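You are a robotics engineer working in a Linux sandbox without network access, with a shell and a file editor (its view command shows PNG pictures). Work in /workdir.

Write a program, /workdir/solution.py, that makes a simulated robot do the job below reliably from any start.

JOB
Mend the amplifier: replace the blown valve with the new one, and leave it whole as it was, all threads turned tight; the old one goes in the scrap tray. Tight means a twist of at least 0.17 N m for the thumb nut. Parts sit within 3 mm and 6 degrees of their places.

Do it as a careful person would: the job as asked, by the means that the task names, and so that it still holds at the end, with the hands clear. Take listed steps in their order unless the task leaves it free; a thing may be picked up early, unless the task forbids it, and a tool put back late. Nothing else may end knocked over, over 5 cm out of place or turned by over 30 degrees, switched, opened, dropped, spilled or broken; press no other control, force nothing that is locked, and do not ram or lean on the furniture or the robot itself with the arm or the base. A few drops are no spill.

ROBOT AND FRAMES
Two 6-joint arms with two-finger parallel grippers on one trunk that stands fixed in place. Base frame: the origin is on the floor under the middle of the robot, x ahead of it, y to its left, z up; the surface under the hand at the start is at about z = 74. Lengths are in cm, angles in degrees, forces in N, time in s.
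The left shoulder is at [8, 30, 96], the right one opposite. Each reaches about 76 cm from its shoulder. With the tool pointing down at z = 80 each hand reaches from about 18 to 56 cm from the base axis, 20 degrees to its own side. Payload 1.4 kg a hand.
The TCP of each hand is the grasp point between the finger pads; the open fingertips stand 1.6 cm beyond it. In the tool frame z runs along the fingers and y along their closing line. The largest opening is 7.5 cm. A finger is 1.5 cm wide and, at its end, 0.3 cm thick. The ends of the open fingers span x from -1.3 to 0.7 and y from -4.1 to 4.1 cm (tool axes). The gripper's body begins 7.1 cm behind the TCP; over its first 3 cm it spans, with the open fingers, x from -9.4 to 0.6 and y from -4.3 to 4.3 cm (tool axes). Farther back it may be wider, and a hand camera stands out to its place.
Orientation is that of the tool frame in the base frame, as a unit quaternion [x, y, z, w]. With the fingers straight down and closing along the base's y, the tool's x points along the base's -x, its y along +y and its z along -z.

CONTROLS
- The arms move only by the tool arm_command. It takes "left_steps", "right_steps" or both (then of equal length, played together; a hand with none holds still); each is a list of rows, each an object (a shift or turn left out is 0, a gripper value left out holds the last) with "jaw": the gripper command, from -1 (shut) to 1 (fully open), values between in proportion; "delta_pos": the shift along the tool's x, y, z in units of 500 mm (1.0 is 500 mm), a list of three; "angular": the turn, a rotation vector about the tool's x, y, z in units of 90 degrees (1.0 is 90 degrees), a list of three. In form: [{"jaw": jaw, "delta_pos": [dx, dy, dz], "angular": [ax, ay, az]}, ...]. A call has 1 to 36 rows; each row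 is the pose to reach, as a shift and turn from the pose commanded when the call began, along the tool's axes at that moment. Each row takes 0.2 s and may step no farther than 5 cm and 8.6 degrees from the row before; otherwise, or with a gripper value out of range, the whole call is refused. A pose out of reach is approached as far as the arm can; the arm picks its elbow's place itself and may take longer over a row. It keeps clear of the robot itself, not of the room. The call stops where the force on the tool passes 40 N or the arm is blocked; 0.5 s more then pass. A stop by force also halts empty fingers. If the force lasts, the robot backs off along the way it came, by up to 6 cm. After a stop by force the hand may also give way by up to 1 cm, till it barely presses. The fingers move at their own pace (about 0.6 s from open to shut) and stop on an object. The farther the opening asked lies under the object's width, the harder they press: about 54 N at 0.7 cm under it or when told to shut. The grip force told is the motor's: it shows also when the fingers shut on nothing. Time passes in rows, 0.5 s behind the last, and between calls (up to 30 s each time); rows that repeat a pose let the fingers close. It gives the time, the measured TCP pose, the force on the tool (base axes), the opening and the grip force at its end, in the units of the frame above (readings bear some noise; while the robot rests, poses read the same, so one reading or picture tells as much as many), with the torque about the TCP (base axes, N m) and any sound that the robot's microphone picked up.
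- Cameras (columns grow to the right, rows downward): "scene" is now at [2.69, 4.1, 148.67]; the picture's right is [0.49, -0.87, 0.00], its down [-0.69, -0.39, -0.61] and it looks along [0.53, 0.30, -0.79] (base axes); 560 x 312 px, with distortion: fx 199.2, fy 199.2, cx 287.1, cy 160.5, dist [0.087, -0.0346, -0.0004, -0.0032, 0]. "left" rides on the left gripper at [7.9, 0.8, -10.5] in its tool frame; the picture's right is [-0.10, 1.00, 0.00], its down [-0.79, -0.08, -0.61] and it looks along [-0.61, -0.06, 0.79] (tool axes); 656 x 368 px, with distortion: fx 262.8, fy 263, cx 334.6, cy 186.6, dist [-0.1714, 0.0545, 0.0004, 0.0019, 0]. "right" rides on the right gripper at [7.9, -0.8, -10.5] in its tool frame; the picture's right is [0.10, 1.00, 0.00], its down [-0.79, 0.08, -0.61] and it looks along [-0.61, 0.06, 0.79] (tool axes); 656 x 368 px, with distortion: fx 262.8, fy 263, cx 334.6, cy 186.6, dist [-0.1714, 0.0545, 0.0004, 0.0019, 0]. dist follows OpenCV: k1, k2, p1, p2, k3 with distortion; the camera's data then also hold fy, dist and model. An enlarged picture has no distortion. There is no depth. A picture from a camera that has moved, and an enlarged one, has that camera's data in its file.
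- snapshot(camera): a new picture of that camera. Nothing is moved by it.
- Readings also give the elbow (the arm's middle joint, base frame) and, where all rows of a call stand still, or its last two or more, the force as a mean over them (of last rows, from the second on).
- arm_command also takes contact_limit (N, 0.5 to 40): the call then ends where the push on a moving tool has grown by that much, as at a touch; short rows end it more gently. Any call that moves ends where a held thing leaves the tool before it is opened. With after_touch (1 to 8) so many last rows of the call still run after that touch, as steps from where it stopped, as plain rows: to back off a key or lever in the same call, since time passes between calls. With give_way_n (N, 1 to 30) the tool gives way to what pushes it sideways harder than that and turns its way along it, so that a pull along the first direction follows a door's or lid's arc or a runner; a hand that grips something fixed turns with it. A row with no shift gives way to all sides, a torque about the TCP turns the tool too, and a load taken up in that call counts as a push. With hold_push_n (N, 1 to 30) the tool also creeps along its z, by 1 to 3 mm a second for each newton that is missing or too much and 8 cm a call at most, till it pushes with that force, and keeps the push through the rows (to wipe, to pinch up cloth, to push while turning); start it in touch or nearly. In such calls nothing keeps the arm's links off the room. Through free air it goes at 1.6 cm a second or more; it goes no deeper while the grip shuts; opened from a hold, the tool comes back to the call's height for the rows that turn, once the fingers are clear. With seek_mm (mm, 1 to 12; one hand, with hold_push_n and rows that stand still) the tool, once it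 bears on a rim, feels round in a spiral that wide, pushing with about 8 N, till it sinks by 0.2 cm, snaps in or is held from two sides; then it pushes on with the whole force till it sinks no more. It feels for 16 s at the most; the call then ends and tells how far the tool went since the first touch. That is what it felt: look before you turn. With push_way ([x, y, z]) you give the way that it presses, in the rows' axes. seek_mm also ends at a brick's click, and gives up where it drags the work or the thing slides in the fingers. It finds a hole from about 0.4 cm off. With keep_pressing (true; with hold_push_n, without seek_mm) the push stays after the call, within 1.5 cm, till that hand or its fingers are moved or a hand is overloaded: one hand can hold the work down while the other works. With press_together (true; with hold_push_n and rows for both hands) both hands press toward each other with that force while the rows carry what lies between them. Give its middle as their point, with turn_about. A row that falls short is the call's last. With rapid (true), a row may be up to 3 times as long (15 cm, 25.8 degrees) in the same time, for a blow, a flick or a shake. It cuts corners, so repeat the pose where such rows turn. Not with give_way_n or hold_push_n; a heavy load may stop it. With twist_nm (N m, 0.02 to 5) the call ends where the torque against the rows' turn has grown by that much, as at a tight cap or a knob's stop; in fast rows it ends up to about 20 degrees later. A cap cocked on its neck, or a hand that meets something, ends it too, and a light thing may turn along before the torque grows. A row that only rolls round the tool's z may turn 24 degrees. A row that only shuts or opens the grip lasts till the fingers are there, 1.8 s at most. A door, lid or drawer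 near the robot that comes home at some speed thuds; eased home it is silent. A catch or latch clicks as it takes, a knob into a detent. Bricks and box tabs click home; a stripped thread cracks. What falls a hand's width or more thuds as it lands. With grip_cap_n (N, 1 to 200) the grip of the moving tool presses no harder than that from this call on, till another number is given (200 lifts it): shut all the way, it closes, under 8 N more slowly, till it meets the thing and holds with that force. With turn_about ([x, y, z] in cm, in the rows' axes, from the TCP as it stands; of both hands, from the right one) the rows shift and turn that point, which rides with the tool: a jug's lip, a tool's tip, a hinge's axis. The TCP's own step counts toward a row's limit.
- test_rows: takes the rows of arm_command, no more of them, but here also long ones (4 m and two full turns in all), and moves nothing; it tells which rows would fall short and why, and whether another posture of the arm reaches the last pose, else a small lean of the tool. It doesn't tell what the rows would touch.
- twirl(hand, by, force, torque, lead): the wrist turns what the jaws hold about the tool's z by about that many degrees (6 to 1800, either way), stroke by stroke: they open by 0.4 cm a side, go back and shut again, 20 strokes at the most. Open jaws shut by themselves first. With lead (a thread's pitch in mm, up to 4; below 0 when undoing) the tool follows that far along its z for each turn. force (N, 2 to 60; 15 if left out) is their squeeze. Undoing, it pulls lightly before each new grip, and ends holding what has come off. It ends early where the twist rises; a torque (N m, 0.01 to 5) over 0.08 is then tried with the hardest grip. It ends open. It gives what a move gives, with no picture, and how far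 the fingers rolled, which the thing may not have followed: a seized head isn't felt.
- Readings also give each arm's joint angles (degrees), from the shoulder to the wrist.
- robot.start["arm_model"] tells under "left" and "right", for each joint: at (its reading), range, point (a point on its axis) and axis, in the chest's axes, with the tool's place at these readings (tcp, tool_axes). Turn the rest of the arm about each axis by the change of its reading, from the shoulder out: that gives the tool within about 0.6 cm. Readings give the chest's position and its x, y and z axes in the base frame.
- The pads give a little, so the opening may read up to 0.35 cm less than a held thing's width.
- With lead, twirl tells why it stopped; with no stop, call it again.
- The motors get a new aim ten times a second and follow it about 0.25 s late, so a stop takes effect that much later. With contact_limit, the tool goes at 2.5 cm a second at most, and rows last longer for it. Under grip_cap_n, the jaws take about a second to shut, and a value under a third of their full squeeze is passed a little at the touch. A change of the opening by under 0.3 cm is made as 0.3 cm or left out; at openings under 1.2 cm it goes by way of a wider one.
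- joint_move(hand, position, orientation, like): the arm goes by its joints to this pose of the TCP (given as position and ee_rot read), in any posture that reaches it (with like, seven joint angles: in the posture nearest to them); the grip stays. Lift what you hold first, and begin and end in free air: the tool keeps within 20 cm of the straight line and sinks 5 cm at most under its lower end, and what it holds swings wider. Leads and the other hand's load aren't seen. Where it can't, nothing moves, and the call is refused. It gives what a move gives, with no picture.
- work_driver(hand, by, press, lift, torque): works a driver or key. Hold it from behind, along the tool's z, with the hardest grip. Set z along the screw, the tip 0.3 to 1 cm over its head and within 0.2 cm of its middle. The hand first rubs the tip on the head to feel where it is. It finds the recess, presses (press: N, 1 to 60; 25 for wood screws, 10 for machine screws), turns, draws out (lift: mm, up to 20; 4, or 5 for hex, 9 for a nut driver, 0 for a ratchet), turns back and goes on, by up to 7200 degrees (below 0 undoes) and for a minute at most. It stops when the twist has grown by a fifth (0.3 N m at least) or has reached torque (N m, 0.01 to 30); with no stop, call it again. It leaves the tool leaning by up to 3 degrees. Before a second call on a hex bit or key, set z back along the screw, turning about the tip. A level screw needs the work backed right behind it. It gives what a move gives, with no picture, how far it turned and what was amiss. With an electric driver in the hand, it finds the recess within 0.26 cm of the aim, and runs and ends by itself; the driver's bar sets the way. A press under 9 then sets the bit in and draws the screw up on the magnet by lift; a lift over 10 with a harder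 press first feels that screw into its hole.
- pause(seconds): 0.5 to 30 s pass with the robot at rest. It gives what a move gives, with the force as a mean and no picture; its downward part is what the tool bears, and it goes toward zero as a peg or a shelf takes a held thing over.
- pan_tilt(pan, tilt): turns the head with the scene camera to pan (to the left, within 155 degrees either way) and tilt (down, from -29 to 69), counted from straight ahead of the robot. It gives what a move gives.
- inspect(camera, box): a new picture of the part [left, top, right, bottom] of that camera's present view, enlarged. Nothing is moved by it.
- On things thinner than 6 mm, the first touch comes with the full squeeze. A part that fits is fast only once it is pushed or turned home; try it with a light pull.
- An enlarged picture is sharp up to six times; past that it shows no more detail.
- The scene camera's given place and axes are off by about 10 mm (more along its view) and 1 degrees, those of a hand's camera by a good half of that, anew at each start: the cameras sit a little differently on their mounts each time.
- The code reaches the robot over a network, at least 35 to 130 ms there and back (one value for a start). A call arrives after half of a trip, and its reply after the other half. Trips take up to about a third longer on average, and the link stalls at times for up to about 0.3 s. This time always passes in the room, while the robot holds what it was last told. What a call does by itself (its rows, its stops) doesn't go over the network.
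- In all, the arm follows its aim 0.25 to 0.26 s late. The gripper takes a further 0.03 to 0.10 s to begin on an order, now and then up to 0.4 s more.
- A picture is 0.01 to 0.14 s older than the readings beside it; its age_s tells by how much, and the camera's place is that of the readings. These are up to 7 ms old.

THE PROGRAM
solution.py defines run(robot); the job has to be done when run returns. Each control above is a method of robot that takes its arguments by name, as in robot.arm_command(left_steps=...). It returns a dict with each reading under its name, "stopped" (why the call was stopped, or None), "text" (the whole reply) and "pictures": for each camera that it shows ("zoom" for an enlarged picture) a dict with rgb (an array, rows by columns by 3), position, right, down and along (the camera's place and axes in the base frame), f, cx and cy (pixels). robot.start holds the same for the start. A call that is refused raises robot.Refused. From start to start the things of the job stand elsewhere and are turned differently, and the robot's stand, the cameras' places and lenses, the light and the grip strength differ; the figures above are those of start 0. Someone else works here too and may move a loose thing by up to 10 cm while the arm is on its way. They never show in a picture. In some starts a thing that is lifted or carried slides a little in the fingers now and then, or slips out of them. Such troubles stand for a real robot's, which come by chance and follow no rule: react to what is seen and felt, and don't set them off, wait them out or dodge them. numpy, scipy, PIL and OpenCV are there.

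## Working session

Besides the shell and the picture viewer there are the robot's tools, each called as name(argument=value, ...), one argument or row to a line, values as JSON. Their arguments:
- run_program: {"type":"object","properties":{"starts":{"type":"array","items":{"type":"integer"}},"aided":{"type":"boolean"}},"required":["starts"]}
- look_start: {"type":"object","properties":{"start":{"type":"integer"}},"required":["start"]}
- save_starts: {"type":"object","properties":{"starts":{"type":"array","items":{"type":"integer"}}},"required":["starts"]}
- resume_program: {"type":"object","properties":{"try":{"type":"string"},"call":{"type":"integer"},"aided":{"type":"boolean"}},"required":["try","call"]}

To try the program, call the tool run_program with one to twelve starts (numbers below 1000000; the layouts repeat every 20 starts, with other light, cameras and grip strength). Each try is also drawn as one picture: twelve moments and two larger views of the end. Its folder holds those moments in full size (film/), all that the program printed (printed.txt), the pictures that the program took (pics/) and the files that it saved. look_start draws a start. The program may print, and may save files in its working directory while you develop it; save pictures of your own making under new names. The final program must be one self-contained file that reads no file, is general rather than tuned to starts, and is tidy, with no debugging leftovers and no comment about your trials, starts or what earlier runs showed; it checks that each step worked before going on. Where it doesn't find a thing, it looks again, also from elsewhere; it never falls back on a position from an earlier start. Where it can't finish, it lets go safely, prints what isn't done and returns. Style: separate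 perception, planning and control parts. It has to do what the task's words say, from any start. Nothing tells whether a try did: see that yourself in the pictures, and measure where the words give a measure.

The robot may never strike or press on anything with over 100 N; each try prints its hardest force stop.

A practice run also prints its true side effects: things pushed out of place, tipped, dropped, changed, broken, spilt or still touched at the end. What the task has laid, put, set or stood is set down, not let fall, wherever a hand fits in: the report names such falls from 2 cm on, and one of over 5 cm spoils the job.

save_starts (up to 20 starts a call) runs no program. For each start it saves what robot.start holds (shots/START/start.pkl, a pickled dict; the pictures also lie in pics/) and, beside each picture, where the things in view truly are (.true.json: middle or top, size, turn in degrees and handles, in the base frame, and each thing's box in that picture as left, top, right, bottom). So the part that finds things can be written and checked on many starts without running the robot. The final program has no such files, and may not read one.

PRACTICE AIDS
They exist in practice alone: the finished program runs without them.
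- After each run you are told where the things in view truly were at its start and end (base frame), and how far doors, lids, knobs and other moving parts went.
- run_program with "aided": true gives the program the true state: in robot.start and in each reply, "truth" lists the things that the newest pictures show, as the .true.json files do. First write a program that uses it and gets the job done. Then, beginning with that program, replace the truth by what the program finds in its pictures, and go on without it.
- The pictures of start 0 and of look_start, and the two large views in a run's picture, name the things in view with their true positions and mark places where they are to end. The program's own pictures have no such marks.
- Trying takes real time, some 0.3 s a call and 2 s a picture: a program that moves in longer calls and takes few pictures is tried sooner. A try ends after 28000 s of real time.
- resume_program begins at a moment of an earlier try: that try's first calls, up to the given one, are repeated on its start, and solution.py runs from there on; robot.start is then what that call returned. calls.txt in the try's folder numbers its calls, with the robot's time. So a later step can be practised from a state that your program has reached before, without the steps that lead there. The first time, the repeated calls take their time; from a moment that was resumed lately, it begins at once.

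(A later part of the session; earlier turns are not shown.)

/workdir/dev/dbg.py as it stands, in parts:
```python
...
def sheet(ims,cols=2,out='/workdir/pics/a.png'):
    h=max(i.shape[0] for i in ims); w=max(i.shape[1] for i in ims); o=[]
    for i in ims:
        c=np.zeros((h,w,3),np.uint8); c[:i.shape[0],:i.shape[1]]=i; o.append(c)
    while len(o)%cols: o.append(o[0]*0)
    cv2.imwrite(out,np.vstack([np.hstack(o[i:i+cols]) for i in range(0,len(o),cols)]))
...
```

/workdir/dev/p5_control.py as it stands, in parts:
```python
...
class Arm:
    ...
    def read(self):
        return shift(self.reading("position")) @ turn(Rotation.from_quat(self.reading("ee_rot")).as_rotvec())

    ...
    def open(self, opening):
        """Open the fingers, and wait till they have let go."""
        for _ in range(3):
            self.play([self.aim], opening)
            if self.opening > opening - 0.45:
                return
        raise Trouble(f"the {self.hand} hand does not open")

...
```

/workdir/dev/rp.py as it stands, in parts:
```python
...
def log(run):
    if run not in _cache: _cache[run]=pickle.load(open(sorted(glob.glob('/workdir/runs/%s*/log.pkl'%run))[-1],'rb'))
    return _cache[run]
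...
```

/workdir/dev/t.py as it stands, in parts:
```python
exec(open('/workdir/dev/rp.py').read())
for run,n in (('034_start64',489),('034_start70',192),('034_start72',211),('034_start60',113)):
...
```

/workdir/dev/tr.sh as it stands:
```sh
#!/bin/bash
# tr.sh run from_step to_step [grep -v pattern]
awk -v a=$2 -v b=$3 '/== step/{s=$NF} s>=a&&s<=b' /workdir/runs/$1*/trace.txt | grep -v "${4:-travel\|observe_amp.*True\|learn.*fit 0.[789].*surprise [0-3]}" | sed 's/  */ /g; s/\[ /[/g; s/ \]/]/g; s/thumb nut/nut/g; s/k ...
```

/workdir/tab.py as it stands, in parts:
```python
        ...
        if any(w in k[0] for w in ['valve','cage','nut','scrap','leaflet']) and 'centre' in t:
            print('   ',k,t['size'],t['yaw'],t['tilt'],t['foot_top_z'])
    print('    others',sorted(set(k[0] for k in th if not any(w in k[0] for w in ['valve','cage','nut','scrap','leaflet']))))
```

run_program(
  starts=[100,102,104,106,108,110,113,116],
  aided=true,
)

```text
start 100: the program ran to its end; ended at 620 s after 444 calls; force stops 0; side effects: va blown was dropped, not set down; picture: runs/036_start100/film.png
truly, at the start (base frame, cm): valve amplifier middle [47.5, 13.7, 82.6], turned -83.0 degrees; guard cage middle [43.8, 13.2, 85.7], turned -83.0 degrees; new valve middle [65.1, 4.6, 75.5], turned -152.0 degrees; valve shield middle [43.7, 13.2, 83.8], turned -83.0 degrees; thumb nut middle [43.0, 20.0, 90.6], turned -83.0 degrees; thumb nut middle [44.5, 6.5, 90.6], turned -83.0 degrees; scrap tray top [50.8, -8.6, 74.4], turned -76.0 degrees; transistor middle [49.7, -35.0, 74.7], turned -90.0 degrees; transistor middle [43.7, -41.2, 74.7], turned -90.0 degrees; yellow potentiometer middle [49.7, -41.2, 75.7], turned -90.0 degrees; white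 jack socket middle [55.7, -34.8, 74.7], turned -90.0 degrees; pedal battery middle [42.7, -48.2, 74.8], turned -90.0 degrees; black jack socket middle [61.7, -35.2, 74.7], turned -90.0 degrees; circuit board middle [54.2, -48.2, 75.6], turned -90.0 degrees; parts rest middle [54.2, -48.2, 74.6], turned -90.0 degrees; scrap tray middle [50.8, -8.6, 75.5], turned 104.0 degrees
truly, at the end (base frame, cm): valve amplifier middle [47.5, 13.7, 82.6], turned -83.0 degrees; keeper bar middle [48.4, 16.1, 84.3], turned -35.0 degrees; guard cage middle [37.8, 23.5, 84.3], turned 34.0 degrees; new valve middle [65.1, 4.6, 75.5], turned -152.0 degrees; valve shield middle [44.6, 14.7, 84.8], turned -4.0 degrees; thumb nut middle [40.0, 31.4, 74.6], turned -137.0 degrees; thumb nut middle [38.4, -5.3, 74.6], turned 11.0 degrees; blown valve middle [37.9, 14.1, 77.6], turned -79.0 degrees; scrap tray top [50.8, -8.6, 74.4], turned -76.0 degrees; pedal battery middle [42.7, -48.2, 74.8], turned -90.0 degrees; transistor middle [43.7, -41.2, 74.7], turned -90.0 degrees; yellow potentiometer middle [49.7, -41.2, 75.7], turned -90.0 degrees; circuit board middle [54.2, -48.2, 75.6], turned -90.0 degrees; pedal base middle [54.2, -59.0, 75.0], turned -90.0 degrees; parts rest middle [54.2, -48.2, 74.6], turned -90.0 degrees; pedal cover middle [54.2, -69.8, 75.5], turned -90.0 degrees
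While taking off the guard cage: dropped.
While taking off the keeper bar: the keeper bar did not come along.
While taking off the keeper bar: dropped.
While taking off the valve shield: dropped.
While scrapping the blown valve: dropped.
While scrapping the blown valve: cannot find the blown valve.
While scrapping the blown valve: cannot find the blown valve.
undone: [] time 619.6

start 102: the program ran to its end; ended at 513 s after 356 calls; force stops 0; side effects: va keeper on the floor; va cage on the floor; picture: runs/036_start102/film.png
truly, at the start (base frame, cm): valve amplifier middle [50.6, 18.9, 82.6], turned -100.0 degrees; guard cage middle [46.8, 19.6, 85.7], turned -100.0 degrees; new valve middle [63.1, -8.2, 75.5], turned -149.0 degrees; valve shield middle [46.8, 19.6, 83.8], turned -100.0 degrees; thumb nut middle [48.0, 26.3, 90.6], turned -100.0 degrees; thumb nut middle [45.6, 12.9, 90.6], turned -100.0 degrees; scrap tray top [42.7, -10.8, 74.4], turned 90.0 degrees; transistor middle [44.7, -35.0, 74.7], turned -90.0 degrees; transistor middle [38.7, -41.2, 74.7], turned -90.0 degrees; white jack socket middle [50.7, -34.8, 74.7], turned -90.0 degrees; yellow potentiometer middle [44.7, -41.2, 75.7], turned -90.0 degrees; blue potentiometer middle [50.7, -41.2, 75.7], turned -90.0 degrees; black jack socket middle [56.7, -35.2, 74.7], turned -90.0 degrees; pedal battery middle [37.7, -48.2, 74.8], turned -90.0 degrees; scrap tray middle [42.7, -10.8, 75.5], turned -90.0 degrees; circuit board middle [49.2, -48.2, 75.6], turned -90.0 degrees
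truly, at the end (base frame, cm): valve amplifier middle [50.6, 18.9, 82.6], turned -100.0 degrees; guard cage middle [-1.2, 43.6, 2.8], turned -79.0 degrees; new valve middle [63.1, -8.2, 75.5], turned -149.0 degrees; valve shield middle [31.5, 27.6, 76.0], turned -78.0 degrees; thumb nut middle [43.0, 37.8, 74.6], turned -82.0 degrees; thumb nut middle [38.8, 1.9, 74.6], turned -73.0 degrees; blown valve middle [42.6, -10.2, 76.0], turned -22.0 degrees; scrap tray top [42.7, -10.8, 74.4], turned 90.0 degrees; pedal battery middle [37.7, -48.2, 74.8], turned -90.0 degrees; yellow potentiometer middle [44.7, -41.2, 75.7], turned -90.0 degrees; circuit board middle [49.2, -48.2, 75.6], turned -90.0 degrees; pedal base middle [49.2, -59.0, 75.0], turned -90.0 degrees; parts rest middle [49.2, -48.2, 74.6], turned -90.0 degrees; pedal cover middle [49.2, -69.8, 75.5], turned -90.0 degrees; blue potentiometer middle [50.7, -41.2, 75.7], turned -90.0 degrees; white jack socket middle [50.7, -34.8, 74.7], turned -90.0 degrees
While taking off the guard cage: dropped.
While taking off the keeper bar: dropped.
While taking off the valve shield: dropped.
While scrapping the blown valve: dropped.
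undone: [] time 512.6

start 104: the program ran to its end; ended at 559 s after 375 calls; force stops 3, the hardest at 40 N; side effects: none; picture: runs/036_start104/film.png
truly, at the start (base frame, cm): valve amplifier middle [47.0, -12.7, 82.6], turned -173.0 degrees; guard cage middle [46.6, -9.0, 85.7], turned -173.0 degrees; new valve middle [42.4, -36.1, 75.6], turned -168.0 degrees; valve shield middle [46.6, -9.0, 83.8], turned -173.0 degrees; thumb nut middle [53.4, -8.2, 90.6], turned -173.0 degrees; thumb nut middle [39.8, -9.7, 90.6], turned -173.0 degrees; scrap tray top [22.6, -30.8, 74.4], turned 45.0 degrees; valve stand middle [32.9, -40.2, 74.9], turned -135.0 degrees; scrap tray middle [22.6, -30.8, 75.5], turned -135.0 degrees; leaflet middle [67.1, -39.8, 87.3], turned -142.0 degrees; black jack socket middle [15.2, -57.9, 74.7], turned -135.0 degrees; white jack socket middle [11.2, -53.4, 74.7], turned -135.0 degrees; red potentiometer middle [11.0, -62.2, 75.7], turned -135.0 degrees; blue potentiometer middle [6.7, -57.9, 75.7], turned -135.0 degrees
truly, at the end (base frame, cm): valve amplifier middle [38.9, -30.1, 82.6], turned 175.0 degrees; keeper bar middle [31.7, -19.0, 79.4], turned -83.0 degrees; guard cage middle [62.2, -28.1, 76.8], turned -134.0 degrees; new valve middle [30.7, -74.8, 75.6], turned -133.0 degrees; valve shield middle [39.2, -26.3, 83.8], turned 175.0 degrees; thumb nut middle [27.7, -18.0, 74.6], turned -106.0 degrees; thumb nut middle [29.9, -38.9, 74.6], turned -29.0 degrees; blown valve middle [39.2, -26.3, 83.5], turned 175.0 degrees; scrap tray top [18.0, -32.3, 74.4], turned 30.0 degrees; black jack socket middle [15.2, -57.9, 74.7], turned -135.0 degrees; valve stand middle [32.8, -42.3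, 74.9], turned -152.0 degrees; foot switch middle [8.3, -69.4, 76.0], turned -135.0 degrees; scrap tray middle [18.0, -32.3, 75.5], turned -150.0 degrees; leaflet middle [13.1, -89.5, 87.3], turned -135.0 degrees
While taking off the guard cage: dropped.
While taking off the guard cage: the guard cage did not come along.
While taking off the guard cage: nothing bears the guard cage.
While letting go: nothing bears the guard cage.
While taking off the keeper bar: the keeper bar did not come along.
While taking off the keeper bar: the right arm was stopped (stopped in row 5 (right hand): the force on the tool passed its limit at 40 N (the readings are from after the stop); the commanded pose is now the measured one).
While taking off the keeper bar: the right arm was stopped (stopped in row 11 (right hand): the force on the tool passed its limit at 40 N (the readings are from after the stop); the commanded pose is now the measured one).
While letting go: the right arm was stopped (stopped in row 10 (right hand): the force on the tool passed its limit at 40 N (the readings are from after the stop); the commanded pose is now the measured one).
While letting go: found no way to move the right hand there.
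While taking off the valve shield: found no way to move the valve shield.
While taking off the valve shield: the right arm was stopped (stopped in row 21 (right hand): the held thing left the tool; the commanded pose is now the measured one).
While taking off the valve shield: dropped.
enough

start 106: the program ran to its end; ended at 582 s after 363 calls; force stops 0; side effects: va shield on the floor; va cage on the floor; va blown was dropped, not set down; picture: runs/036_start106/film.png
truly, at the start (base frame, cm): valve amplifier middle [46.1, 17.4, 82.6], turned -100.0 degrees; guard cage middle [42.4, 18.0, 85.7], turned -100.0 degrees; new valve middle [50.1, -14.4, 75.5], turned 80.0 degrees; valve shield middle [42.4, 18.0, 83.8], turned -100.0 degrees; thumb nut middle [43.5, 24.7, 90.6], turned -100.0 degrees; thumb nut middle [41.2, 11.3, 90.6], turned -100.0 degrees; scrap tray top [43.1, -5.1, 74.4], turned 7.0 degrees; transistor middle [44.7, -40.0, 74.7], turned -90.0 degrees; white jack socket middle [50.7, -39.8, 74.7], turned -90.0 degrees; transistor middle [38.7, -46.2, 74.7], turned -90.0 degrees; yellow potentiometer middle [44.7, -46.2, 75.7], turned -90.0 degrees; blue potentiometer middle [50.7, -46.2, 75.7], turned -90.0 degrees; valve stand middle [56.9, -15.2, 74.9], turned -90.0 degrees; pedal battery middle [37.7, -53.2, 74.8], turned -90.0 degrees; red potentiometer middle [56.7, -46.2, 75.7], turned -90.0 degrees; circuit board middle [49.2, -53.2, 75.6], turned -90.0 degrees
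truly, at the end (base frame, cm): valve amplifier middle [46.1, 17.4, 82.6], turned -100.0 degrees; keeper bar middle [35.3, 16.4, 74.4], turned -111.0 degrees; guard cage middle [9.7, 30.5, 2.8], turned 2.0 degrees; new valve middle [50.1, -14.4, 75.5], turned 80.0 degrees; valve shield middle [17.7, 46.0, 2.0], turned -176.0 degrees; thumb nut middle [46.9, 37.4, 74.6], turned -140.0 degrees; thumb nut middle [33.3, 2.9, 74.6], turned -149.0 degrees; blown valve middle [49.0, 3.0, 75.5], turned 73.0 degrees; scrap tray top [44.7, -4.3, 74.4], turned 5.0 degrees; pedal battery middle [37.7, -53.2, 74.8], turned -90.0 degrees; transistor middle [38.7, -46.2, 74.7], turned -90.0 degrees; yellow potentiometer middle [44.7, -46.2, 75.7], turned -90.0 degrees; circuit board middle [49.2, -53.2, 75.6], turned -90.0 degrees; transistor middle [44.7, -40.0, 74.7], turned -90.0 degrees; parts rest middle [49.2, -53.2, 74.6], turned -90.0 degrees; pedal base middle [49.2, -64.0, 75.0], turned -90.0 degrees
While taking off the guard cage: dropped.
While taking off the keeper bar: dropped.
While taking off the valve shield: dropped.
While scrapping the blown valve: dropped.
While scrapping the blown valve: something keeps the fingers from the blown valve.
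While scrapping the blown valve: something keeps the fingers from the blown valve.
undone: [] time 582.4

start 108: the program ran to its end; ended at 540 s after 435 calls; force stops 0; side effects: va keeper on the floor; va blown was dropped, not set down; picture: runs/036_start108/film.png
truly, at the start (base frame, cm): valve amplifier middle [48.5, 28.4, 82.6], turned -79.0 degrees; guard cage middle [44.8, 27.7, 85.7], turned -79.0 degrees; new valve middle [62.8, 9.4, 75.6], turned -177.0 degrees; valve shield middle [44.8, 27.7, 83.8], turned -79.0 degrees; thumb nut middle [46.0, 21.0, 90.6], turned -79.0 degrees; scrap tray top [47.7, -5.8, 74.4], turned 90.0 degrees; transistor middle [43.7, -36.2, 74.7], turned -90.0 degrees; transistor middle [49.7, -30.0, 74.7], turned -90.0 degrees; yellow potentiometer middle [49.7, -36.2, 75.7], turned -90.0 degrees; pedal battery middle [42.7, -43.2, 74.8], turned -90.0 degrees; white jack socket middle [55.7, -29.8, 74.7], turned -90.0 degrees; blue potentiometer middle [55.7, -36.2, 75.7], turned -90.0 degrees; circuit board middle [54.2, -43.2, 75.6], turned -90.0 degrees; parts rest middle [54.2, -43.2, 74.6], turned -90.0 degrees; black jack socket middle [61.7, -30.2, 74.7], turned -90.0 degrees; red potentiometer middle [61.7, -36.2, 75.7], turned -90.0 degrees
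truly, at the end (base frame, cm): valve amplifier middle [48.5, 28.4, 82.6], turned -79.0 degrees; guard cage middle [36.5, 7.4, 80.3], turned -91.0 degrees; new valve middle [62.8, 9.4, 75.6], turned -177.0 degrees; valve shield middle [47.2, 50.8, 76.0], turned -121.0 degrees; thumb nut middle [39.9, 47.9, 74.6], turned -170.0 degrees; thumb nut middle [45.9, 47.0, 74.6], turned -50.0 degrees; blown valve middle [48.0, 27.1, 81.8], turned -167.0 degrees; scrap tray top [47.7, -5.8, 74.4], turned 90.0 degrees; pedal battery middle [42.7, -43.2, 74.8], turned -90.0 degrees; pedal base middle [54.2, -54.0, 75.0], turned -90.0 degrees; pedal cover middle [54.2, -64.8, 75.5], turned -90.0 degrees; yellow potentiometer middle [49.7, -36.2, 75.7], turned -90.0 degrees; circuit board middle [54.2, -43.2, 75.6], turned -90.0 degrees; parts rest middle [54.2, -43.2, 74.6], turned -90.0 degrees
While taking off the guard cage: dropped.
While taking off the keeper bar: dropped.
While taking off the valve shield: dropped.
While scrapping the blown valve: dropped.
While scrapping the blown valve: cannot find the blown valve.
While scrapping the blown valve: cannot find the blown valve.
undone: [] time 539.9

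start 110: the program ran to its end; ended at 566 s after 425 calls; force stops 0; side effects: va blown was dropped, not set down; picture: runs/036_start110/film.png
truly, at the start (base frame, cm): valve amplifier middle [47.3, -28.7, 82.6], turned -149.0 degrees; guard cage middle [45.3, -25.4, 85.7], turned -149.0 degrees; valve shield middle [45.3, -25.4, 83.8], turned -149.0 degrees; thumb nut middle [51.1, -21.9, 90.6], turned -149.0 degrees; thumb nut middle [39.5, -29.0, 90.6], turned -149.0 degrees; scrap tray top [26.1, -48.4, 74.4], turned 45.0 degrees; scrap tray middle [26.1, -48.4, 75.5], turned -135.0 degrees; valve stand middle [36.4, -57.9, 74.9], turned -135.0 degrees
truly, at the end (base frame, cm): valve amplifier middle [47.3, -28.7, 82.6], turned -149.0 degrees; guard cage middle [53.1, -11.4, 80.3], turned 176.0 degrees; new valve middle [56.5, -40.9, 75.5], turned -43.0 degrees; valve shield middle [36.0, -38.2, 78.8], turned 165.0 degrees; thumb nut middle [30.3, -35.8, 74.6], turned -104.0 degrees; thumb nut middle [39.5, -46.7, 74.6], turned 97.0 degrees; blown valve middle [13.6, -83.2, 75.5], turned 11.0 degrees; scrap tray top [26.1, -48.4, 74.4], turned 45.0 degrees; scrap tray middle [26.1, -48.4, 75.5], turned -135.0 degrees; valve stand middle [36.4, -57.9, 74.9], turned -135.0 degrees; transistor middle [10.4, -67.0, 74.7], turned -135.0 degrees; white jack socket middle [14.7, -71.1, 74.7], turned -135.0 degrees; black jack socket middle [18.8, -75.6, 74.7], turned -135.0 degrees; yellow potentiometer middle [6.0, -71.3, 75.7], turned -135.0 degrees; blue potentiometer middle [10.3, -75.6, 75.7], turned -135.0 degrees; red potentiometer middle [11.7, -79.0, 75.7], turned -121.0 degrees
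While taking off the guard cage: dropped.
While taking off the keeper bar: dropped.
While taking off the valve shield: dropped.
While scrapping the blown valve: dropped.
While scrapping the blown valve: cannot find the blown valve.
While scrapping the blown valve: cannot find the blown valve.
undone: [] time 565.6

start 113: the program ran to its end; ended at 395 s after 248 calls; force stops 0; side effects: none; picture: runs/036_start113/film.png
truly, at the start (base frame, cm): valve amplifier middle [46.6, 26.5, 82.6], turned -71.0 degrees; guard cage middle [43.0, 25.2, 85.7], turned -71.0 degrees; new valve middle [44.4, 5.4, 75.5], turned -139.0 degrees; valve shield middle [43.0, 25.2, 83.8], turned -71.0 degrees; thumb nut middle [40.8, 31.7, 90.6], turned -71.0 degrees; thumb nut middle [45.2, 18.8, 90.6], turned -71.0 degrees; scrap tray top [42.7, -5.8, 74.4], turned 90.0 degrees; transistor middle [44.7, -30.0, 74.7], turned -90.0 degrees; transistor middle [38.7, -36.2, 74.7], turned -90.0 degrees; yellow potentiometer middle [44.7, -36.2, 75.7], turned -90.0 degrees; white jack socket middle [50.7, -29.8, 74.7], turned -90.0 degrees; blue potentiometer middle [50.7, -36.2, 75.7], turned -90.0 degrees; pedal battery middle [37.7, -43.2, 74.8], turned -90.0 degrees; circuit board middle [49.2, -43.2, 75.6], turned -90.0 degrees; parts rest middle [49.2, -43.2, 74.6], turned -90.0 degrees; black jack socket middle [56.7, -30.2, 74.7], turned -90.0 degrees
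truly, at the end (base frame, cm): valve amplifier middle [46.6, 26.5, 82.6], turned -71.0 degrees; keeper bar middle [43.0, 25.2, 88.8], turned -71.0 degrees; guard cage middle [37.4, 23.4, 90.1], turned -71.0 degrees; new valve middle [44.4, 5.4, 75.5], turned -139.0 degrees; valve shield middle [43.2, 25.3, 84.0], turned -68.0 degrees; thumb nut middle [34.8, 13.4, 74.6], turned -95.0 degrees; thumb nut middle [32.9, 19.4, 74.6], turned -158.0 degrees; blown valve middle [43.0, 25.2, 83.5], turned -71.0 degrees; scrap tray top [42.7, -5.8, 74.4], turned 90.0 degrees; pedal battery middle [37.7, -43.2, 74.8], turned -90.0 degrees; pedal base middle [49.2, -54.0, 75.0], turned -90.0 degrees; pedal cover middle [49.2, -64.8, 75.5], turned -90.0 degrees; circuit board middle [49.2, -43.2, 75.6], turned -90.0 degrees; yellow potentiometer middle [44.7, -36.2, 75.7], turned -90.0 degrees; parts rest middle [49.2, -43.2, 74.6], turned -90.0 degrees; blue potentiometer middle [50.7, -36.2, 75.7], turned -90.0 degrees
While taking off the guard cage: dropped.
While taking off the keeper bar: something keeps the fingers from the keeper bar.
While taking off the keeper bar: something keeps the fingers from the keeper bar.
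While taking off the keeper bar: something keeps the fingers from the keeper bar.
enough

start 116: the program ran to its end; ended at 325 s after 199 calls; force stops 0; side effects: none; picture: runs/036_start116/film.png
truly, at the start (base frame, cm): valve amplifier middle [46.9, 31.2, 82.6], turned -71.0 degrees; keeper bar middle [43.3, 30.0, 88.6], turned -71.0 degrees; guard cage middle [43.3, 30.0, 85.7], turned -71.0 degrees; new valve middle [56.3, 12.0, 75.5], turned 111.0 degrees; valve shield middle [43.3, 30.0, 83.8], turned -71.0 degrees; thumb nut middle [41.1, 36.4, 90.6], turned -71.0 degrees; thumb nut middle [45.4, 23.5, 90.6], turned -71.0 degrees; scrap tray top [41.9, 2.0, 74.4], turned -30.0 degrees; transistor middle [44.7, -30.0, 74.7], turned -90.0 degrees; transistor middle [38.7, -36.2, 74.7], turned -90.0 degrees; yellow potentiometer middle [44.7, -36.2, 75.7], turned -90.0 degrees; white jack socket middle [50.7, -29.8, 74.7], turned -90.0 degrees; blue potentiometer middle [50.7, -36.2, 75.7], turned -90.0 degrees; pedal battery middle [37.7, -43.2, 74.8], turned -90.0 degrees; circuit board middle [49.2, -43.2, 75.6], turned -90.0 degrees; parts rest middle [49.2, -43.2, 74.6], turned -90.0 degrees
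truly, at the end (base frame, cm): valve amplifier middle [46.9, 31.2, 82.6], turned -71.0 degrees; keeper bar middle [43.3, 30.0, 88.6], turned -71.0 degrees; guard cage middle [43.3, 30.0, 85.7], turned -72.0 degrees; new valve middle [56.3, 12.0, 75.5], turned 111.0 degrees; valve shield middle [43.3, 30.0, 83.8], turned -71.0 degrees; thumb nut middle [34.8, 46.6, 74.6], turned -40.0 degrees; thumb nut middle [43.5, 23.5, 91.2], turned -166.0 degrees; scrap tray top [41.9, 2.0, 74.4], turned -30.0 degrees; pedal battery middle [37.7, -43.2, 74.8], turned -90.0 degrees; pedal base middle [49.2, -54.0, 75.0], turned -90.0 degrees; pedal cover middle [49.2, -64.8, 75.5], turned -90.0 degrees; circuit board middle [49.2, -43.2, 75.6], turned -90.0 degrees; yellow potentiometer middle [44.7, -36.2, 75.7], turned -90.0 degrees; parts rest middle [49.2, -43.2, 74.6], turned -90.0 degrees; blue potentiometer middle [50.7, -36.2, 75.7], turned -90.0 degrees
While taking off the thumb nut: the left arm was stopped (stopped in row 2 (left hand): the held thing left the tool; the commanded pose is now the measured one).
While taking off the thumb nut: the fingers missed the thumb nut.
While taking off the thumb nut: the fingers missed the thumb nut.
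enough
```

```bash
cd /workdir/dev; for r in 100 102 104 106 108 110 113; do echo "-- $r"; grep -E "== DROP|== LIES|== RESULT (tak|scr)" /workdir/runs/036_start$r/trace.txt | grep -v "thumb nut" | sed -E "s/'name': '[a-z ]+', //; s/'size': \[[^]]*\], //; s/'foot_top_z'/z/; s/ err.*tilt/ tilt/; s/  +/ /g; s/'//g" | uniq -f3 | cut -c1-130; done; W=170 ./tr.sh 036_start116 2 2 "learn |observe_amp|stroke|fit_resting" | tail -32
```

```text
-- 100
 184 311.8 == DROP guard cage at [42.77 20.91 99.31] tilt 3.2/3
 195 324.3 == LIES [{centre: [46.4, 24.7, 88.1], yaw: -43.0, tilt: 79, z: [79.4, 96.7]}]
 213 350.6 == RESULT taking off the guard cage True
 234 379.6 == DROP keeper bar at [44.44 14.98 91.85] tilt 6.9/20
 245 394.5 == LIES [{centre: [48.4, 16.1, 84.3], yaw: -36.0, tilt: 10, z: [82.5, 86.1]}]
 269 426.9 == RESULT taking off the keeper bar True
 285 450.6 == DROP valve shield at [47.81 19.79 95. ] tilt 0.4/0
 296 464.3 == LIES [{centre: [46.4, 19.8, 88.8], yaw: -79.0, tilt: 23, z: [83.6, 94.0]}]
 321 488.7 == RESULT taking off the valve shield True
 339 520.6 == DROP blown valve at [36.82 11.96 95.25] tilt 12.9/10
 350 536.3 == LIES [{centre: [37.9, 14.1, 77.6], yaw: -79.0, tilt: 34, z: [73.1, 82.0]}]
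 444 619.6 == RESULT scrapping the blown valve False
-- 102
 172 286.9 == DROP guard cage at [42.43 20.55 98.58] tilt 2.5/3
 183 298.6 == LIES [{centre: [-1.2, 43.6, 2.8], yaw: -79.0, tilt: 90, z: [0.0, 5.6]}]
 196 307.3 == RESULT taking off the guard cage True
 209 323.9 == DROP keeper bar at [42.94 18.33 93.31] tilt 2.5/2
 218 334.4 == LIES [{centre: [18.9, 27.9, 0.4], yaw: -171.0, tilt: 180, z: [0.0, 0.8]}]
 235 344.4 == RESULT taking off the keeper bar True
 248 363.1 == DROP valve shield at [37.63 29.62 86.23] tilt 0.7/1
 257 374.1 == LIES [{centre: [31.5, 27.6, 76.0], yaw: -78.0, tilt: 91, z: [73.1, 78.9]}]
 284 409.9 == RESULT taking off the valve shield True
 300 433.1 == DROP blown valve at [45.73 19.63 90.29] tilt 1.0/0
 309 449.2 == LIES [{centre: [46.8, 19.6, 83.6], yaw: -106.0, tilt: 0, z: [79.6, 87.6]}]
 356 512.6 == RESULT scrapping the blown valve True
-- 104
 236 364.1 == DROP guard cage at [46.42 -8.48 89.35] tilt 2.4/3
 247 376.9 == LIES [{centre: [46.1, -9.0, 87.3], yaw: -174.0, tilt: 4, z: [80.8, 93.8]}]
 250 380.6 == LIES [{centre: [46.1, -9.1, 87.3], yaw: -174.0, tilt: 2, z: [80.9, 93.7]}]
 252 384.8 == LIES [{centre: [46.1, -9.2, 87.3], yaw: -174.0, tilt: 2, z: [80.9, 93.7]}]
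 307 464.5 == RESULT taking off the guard cage False
 329 496.8 == RESULT taking off the keeper bar False
 354 529.2 == DROP keeper bar at [ 41.54 -44.52 108.45] tilt 24.7/12
 365 540.4 == LIES [{centre: [31.7, -19.0, 79.4], yaw: -83.0, tilt: 12, z: [77.4, 81.3]}]
 375 558.8 == RESULT taking off the valve shield False
-- 106
 172 298.6 == DROP guard cage at [40.67 20.89 98.14] tilt 3.4/4
 183 310.8 == LIES [{centre: [9.7, 30.5, 2.8], yaw: 2.0, tilt: 90, z: [0.0, 5.6]}]
 196 320.4 == RESULT taking off the guard cage True
 211 340.6 == DROP keeper bar at [32.75 18.11 92.95] tilt 5.0/5
 222 353.6 == LIES [{centre: [35.3, 16.4, 74.4], yaw: -111.0, tilt: 0, z: [74.0, 74.8]}]
 241 373.0 == RESULT taking off the keeper bar True
 258 396.2 == DROP valve shield at [36.92 34.7 82.32] tilt 0.6/1
 269 409.4 == LIES [{centre: [17.7, 46.0, 2.0], yaw: -176.0, tilt: 90, z: [-0.7, 4.7]}]
 282 421.0 == RESULT taking off the valve shield True
 295 448.0 == DROP blown valve at [ 42.12 7.23 100.75] tilt 6.8/7
 306 462.0 == LIES [{centre: [48.4, 1.4, 75.6], yaw: 70.0, tilt: 92, z: [73.6, 77.5]}]
 363 582.4 == RESULT scrapping the blown valve False
-- 108
 167 282.1 == DROP guard cage at [45.07 28.29 93.76] tilt 1.2/2
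 178 293.7 == LIES [{centre: [44.8, 27.7, 87.3], yaw: -80.0, tilt: 5, z: [80.8, 93.8]}]
 220 343.3 == RESULT taking off the guard cage True
 235 361.8 == DROP keeper bar at [42.91 24.43 93.13] tilt 10.2/10
 246 374.8 == LIES [{centre: [-3.8, 30.1, 0.4], yaw: -42.0, tilt: 180, z: [0.0, 0.8]}]
 263 381.3 == RESULT taking off the keeper bar True
 280 403.9 == DROP valve shield at [52.6 48.91 83.35] tilt 0.4/1
 289 415.8 == LIES [{centre: [47.2, 50.8, 76.0], yaw: -121.0, tilt: 90, z: [73.3, 78.8]}]
 316 448.9 == RESULT taking off the valve shield True
 330 471.5 == DROP blown valve at [46.65 28.79 96.42] tilt 9.7/10
 339 482.8 == LIES [{centre: [48.0, 27.1, 81.8], yaw: -167.0, tilt: 109, z: [78.6, 84.9]}]
 435 539.9 == RESULT scrapping the blown valve False
-- 110
 195 323.5 == DROP guard cage at [ 51.21 -12.04 90.51] tilt 1.9/2
 206 336.4 == LIES [{centre: [53.1, -11.4, 80.3], yaw: 176.0, tilt: 0, z: [74.0, 86.6]}]
 225 363.4 == RESULT taking off the guard cage True
 239 380.1 == DROP keeper bar at [ 43.87 -25.86 92.95] tilt 1.1/1
 250 392.9 == LIES [{centre: [20.0, -11.5, 5.0], yaw: -71.0, tilt: 180, z: [4.6, 5.4]}]
 264 399.9 == RESULT taking off the keeper bar True
 279 421.4 == DROP valve shield at [ 33.98 -40.81 82.28] tilt 0.4/1
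 290 433.7 == LIES [{centre: [36.0, -38.2, 78.8], yaw: 164.0, tilt: 30, z: [73.6, 84.1]}]
 310 460.4 == RESULT taking off the valve shield True
 325 488.6 == DROP blown valve at [ 47.26 -38.06 95.98] tilt 61.8/60
 336 502.3 == LIES [{centre: [13.6, -83.2, 75.5], yaw: 11.0, tilt: 92, z: [73.5, 77.5]}]
 425 565.6 == RESULT scrapping the blown valve False
-- 113
 179 309.0 == DROP guard cage at [43.78 24.8 94.8 ] tilt 1.3/2
 190 321.4 == LIES [{centre: [37.4, 23.5, 90.1], yaw: -71.0, tilt: 59, z: [84.5, 95.7]}]
 209 343.6 == RESULT taking off the guard cage True
 248 394.6 == RESULT taking off the keeper bar False
 156 277.6 survey((amplifier), ())
 160 278.7 learn scene fit 0.87/539 surprise 0.7
 160 278.7 observe_amplifier(view160) -> True 
 163 280.5 take_off(nut)
 163 280.5 unscrew(nut)
 163 280.5 strokes(nut, None) -> (l0,315,530) 
 163 280.5 grasp(nut, l0, @[44.9 23.5 90.5])
 164 284.0 travel(left, @[44.7 23.6 96.9], 4.75) -> None 
 165 284.0 learn left fit 0.75/456 surprise 1.8
 165 284.0 observe_amplifier(view165) -> True 
 172 294.3 close 30 width 0.54 grip 29.1
 172 294.3 !! TROUBLE the fingers missed the nut
 172 294.3 recover(nut)
 172 294.3 back_off()
 176 300.6 travel(left, @[23.2 54.6 102.]) -> None 
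 177 301.4 survey((amplifier), ())
 181 302.5 learn scene fit 0.86/536 surprise 0.5
 181 302.5 observe_amplifier(view181) -> True 
 184 304.3 take_off(nut)
 184 304.3 unscrew(nut)
 184 304.3 strokes(nut, None) -> (l0,315,530) 
 184 304.3 grasp(nut, l0, @[44.9 23.5 90.5])
 185 307.9 travel(left, @[44.7 23.6 96.9], 4.75) -> None 
 186 307.9 learn left fit 0.76/435 surprise 1.3
 186 307.9 observe_amplifier(view186) -> True 
 192 316.2 close 30 width 0.52 grip 58.8
 192 316.2 !! TROUBLE the fingers missed the nut
 192 316.2 give_up()
 192 316.2 back_off()
 196 322.3 travel(left, @[23.2 54.6 102.]) -> None 
 197 323.1 back_off()
 199 324.9 == RESULT taking off the nut False
```

```bash
cd /workdir/dev; cat > /tmp/a.py <<'E'
exec(open('/workdir/dev/rp.py').read())
ims=[]
for run,n in ((100,195),(113,190),(104,247),(108,178),(100,245),(100,296),(110,290),(100,350),(108,339),(102,309),(106,306),(116,160)):
    L,V,S=log('036_start%d'%run); v=[x for x in V if x['n']>n and x['camera']=='scene'][0]
    im=cv2.imdecode(v['jpg'],1)[...,::-1].copy(); cv2.putText(im,'%d %d'%(run,v['n']),(5,20),0,.6,(0,255,255),2); ims.append(im)
sheet(ims,3)
E
OMP_NUM_THREADS=1 python3 /tmp/a.py;  W=170 ./tr.sh 036_start104 3 3 "learn |observe_amp|fit_resting" | awk '/LIES/{p=1} p' | cut -c1-150 | sed -n 6,60p
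```

```text
 252 384.8 !! TROUBLE dropped
 252 384.8 recover(cage)
 252 384.8 back_off()
 255 391.5 travel(right, @[23.2 -54.6 102.]) -> None 
 259 392.6 fit_seated(view259, cage) -> fit 0.89/398 
 259 392.6 survey((amplifier), ())
 263 394.2 learn scene fit 0.80/441 surprise 4.6
 263 394.2 observe_amplifier(view263) -> True 
 266 396.2 take_off(cage)
 266 396.2 transfer(new, ., (nut,nut,cage,bar)) -> r38>l2 cost 29.1 
 266 396.2 allot_spots() -> None 
 266 396.2 bring(cage, .)
 266 396.2 transfer(cage, .) -> r15 cost 4.5 
 266 396.2 grasp(cage, r15, @[47.1 -8.1 79.3])
 267 401.5 travel(right, @[46.4 -8.2 96.3], 3.75) -> None 
 268 401.5 observe_amplifier(view268) -> False 
 269 401.5 learn scene fit 0.86/354 surprise 2.0
 269 401.5 observe_amplifier(view269) -> True 
 269 401.5 learn right fit 0.63/116 surprise 4.3
 269 401.5 observe_amplifier(view268) -> True 
 269 401.5 relearn_arm(view268) -> True 
 274 408.5 close 200 width 1.36 grip 59.8
 274 408.5 -> True cage at [47.09 -8.11 85.58] err [0.99 0.89 -1.72] tilt 0.0/5 
 275 408.5 observe_amplifier(view275) -> False 
 275 408.5 bias [0. 0. 0. 0. 0. 0.] cage at [47.09 -8.11 85.58] err [0.99 0.89 -1.72] tilt 0.0/5
 275 408.5 lift(right, cage)
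 278 414.0 !! TROUBLE the cage did not come along
 278 414.0 recover(cage)
 278 414.0 back_off()
 280 416.1 survey((amplifier), ())
 284 417.2 observe_amplifier(view284) -> False 
 285 417.2 fit_resting(view285, amplifier, @[41.2 -5.8 74.], 0.80, 8) -> fit 0.84/351 
 285 417.2 learn scene fit 0.84/295 surprise 0.9
 285 417.2 observe_amplifier(view285) -> True 
 285 417.2 find_near(scene, amplifier, @[41.2 -5.8 74.]) -> 
 285 417.2 find_in(view283, amplifier) -> cpu 5.5
 286 431.6 travel(right, @[23.2 -54.6 102.]) -> None 
 289 432.7 take_off(cage)
 289 432.7 transfer(new, ., (nut,nut,cage,bar)) -> r38>l1 cost 25.6 
 289 432.7 allot_spots() -> None cpu 1.5
 289 432.7 bring(cage, .)
 289 432.7 transfer(cage, .) -> r15 cost 1.2 
 290 443.4 travel(right, @[62.4 -17.2 91.5]) -> None 
 291 443.4 fit_gripped(view291, cage, 0.25, 2.50) -> fit 0.64/199 
 291 443.4 fit_gripped(view291, cage, 0.80, 12) -> fit 0.64/199 
 291 443.4 sight_load(right, cage) -> cage at [61.69 -17.27 83.77] err [1.19 1.73 -2.43] tilt 2.0/6 
 291 443.4 set_down(right, cage, @[63. -17. 74.4])
 296 450.8 !! TROUBLE nothing bears the cage
 296 450.8 give_up()
 296 450.8 back_off()
 298 453.4 take_off(cage)
 298 453.4 transfer(cage, .) -> r15 cost 1.5 
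 298 453.4 bring(cage, .)
 298 453.4 transfer(cage, .) -> r15 cost 1.5 
 299 454.4 travel(right, @[62.5 -17.2 91.5]) -> None 
```

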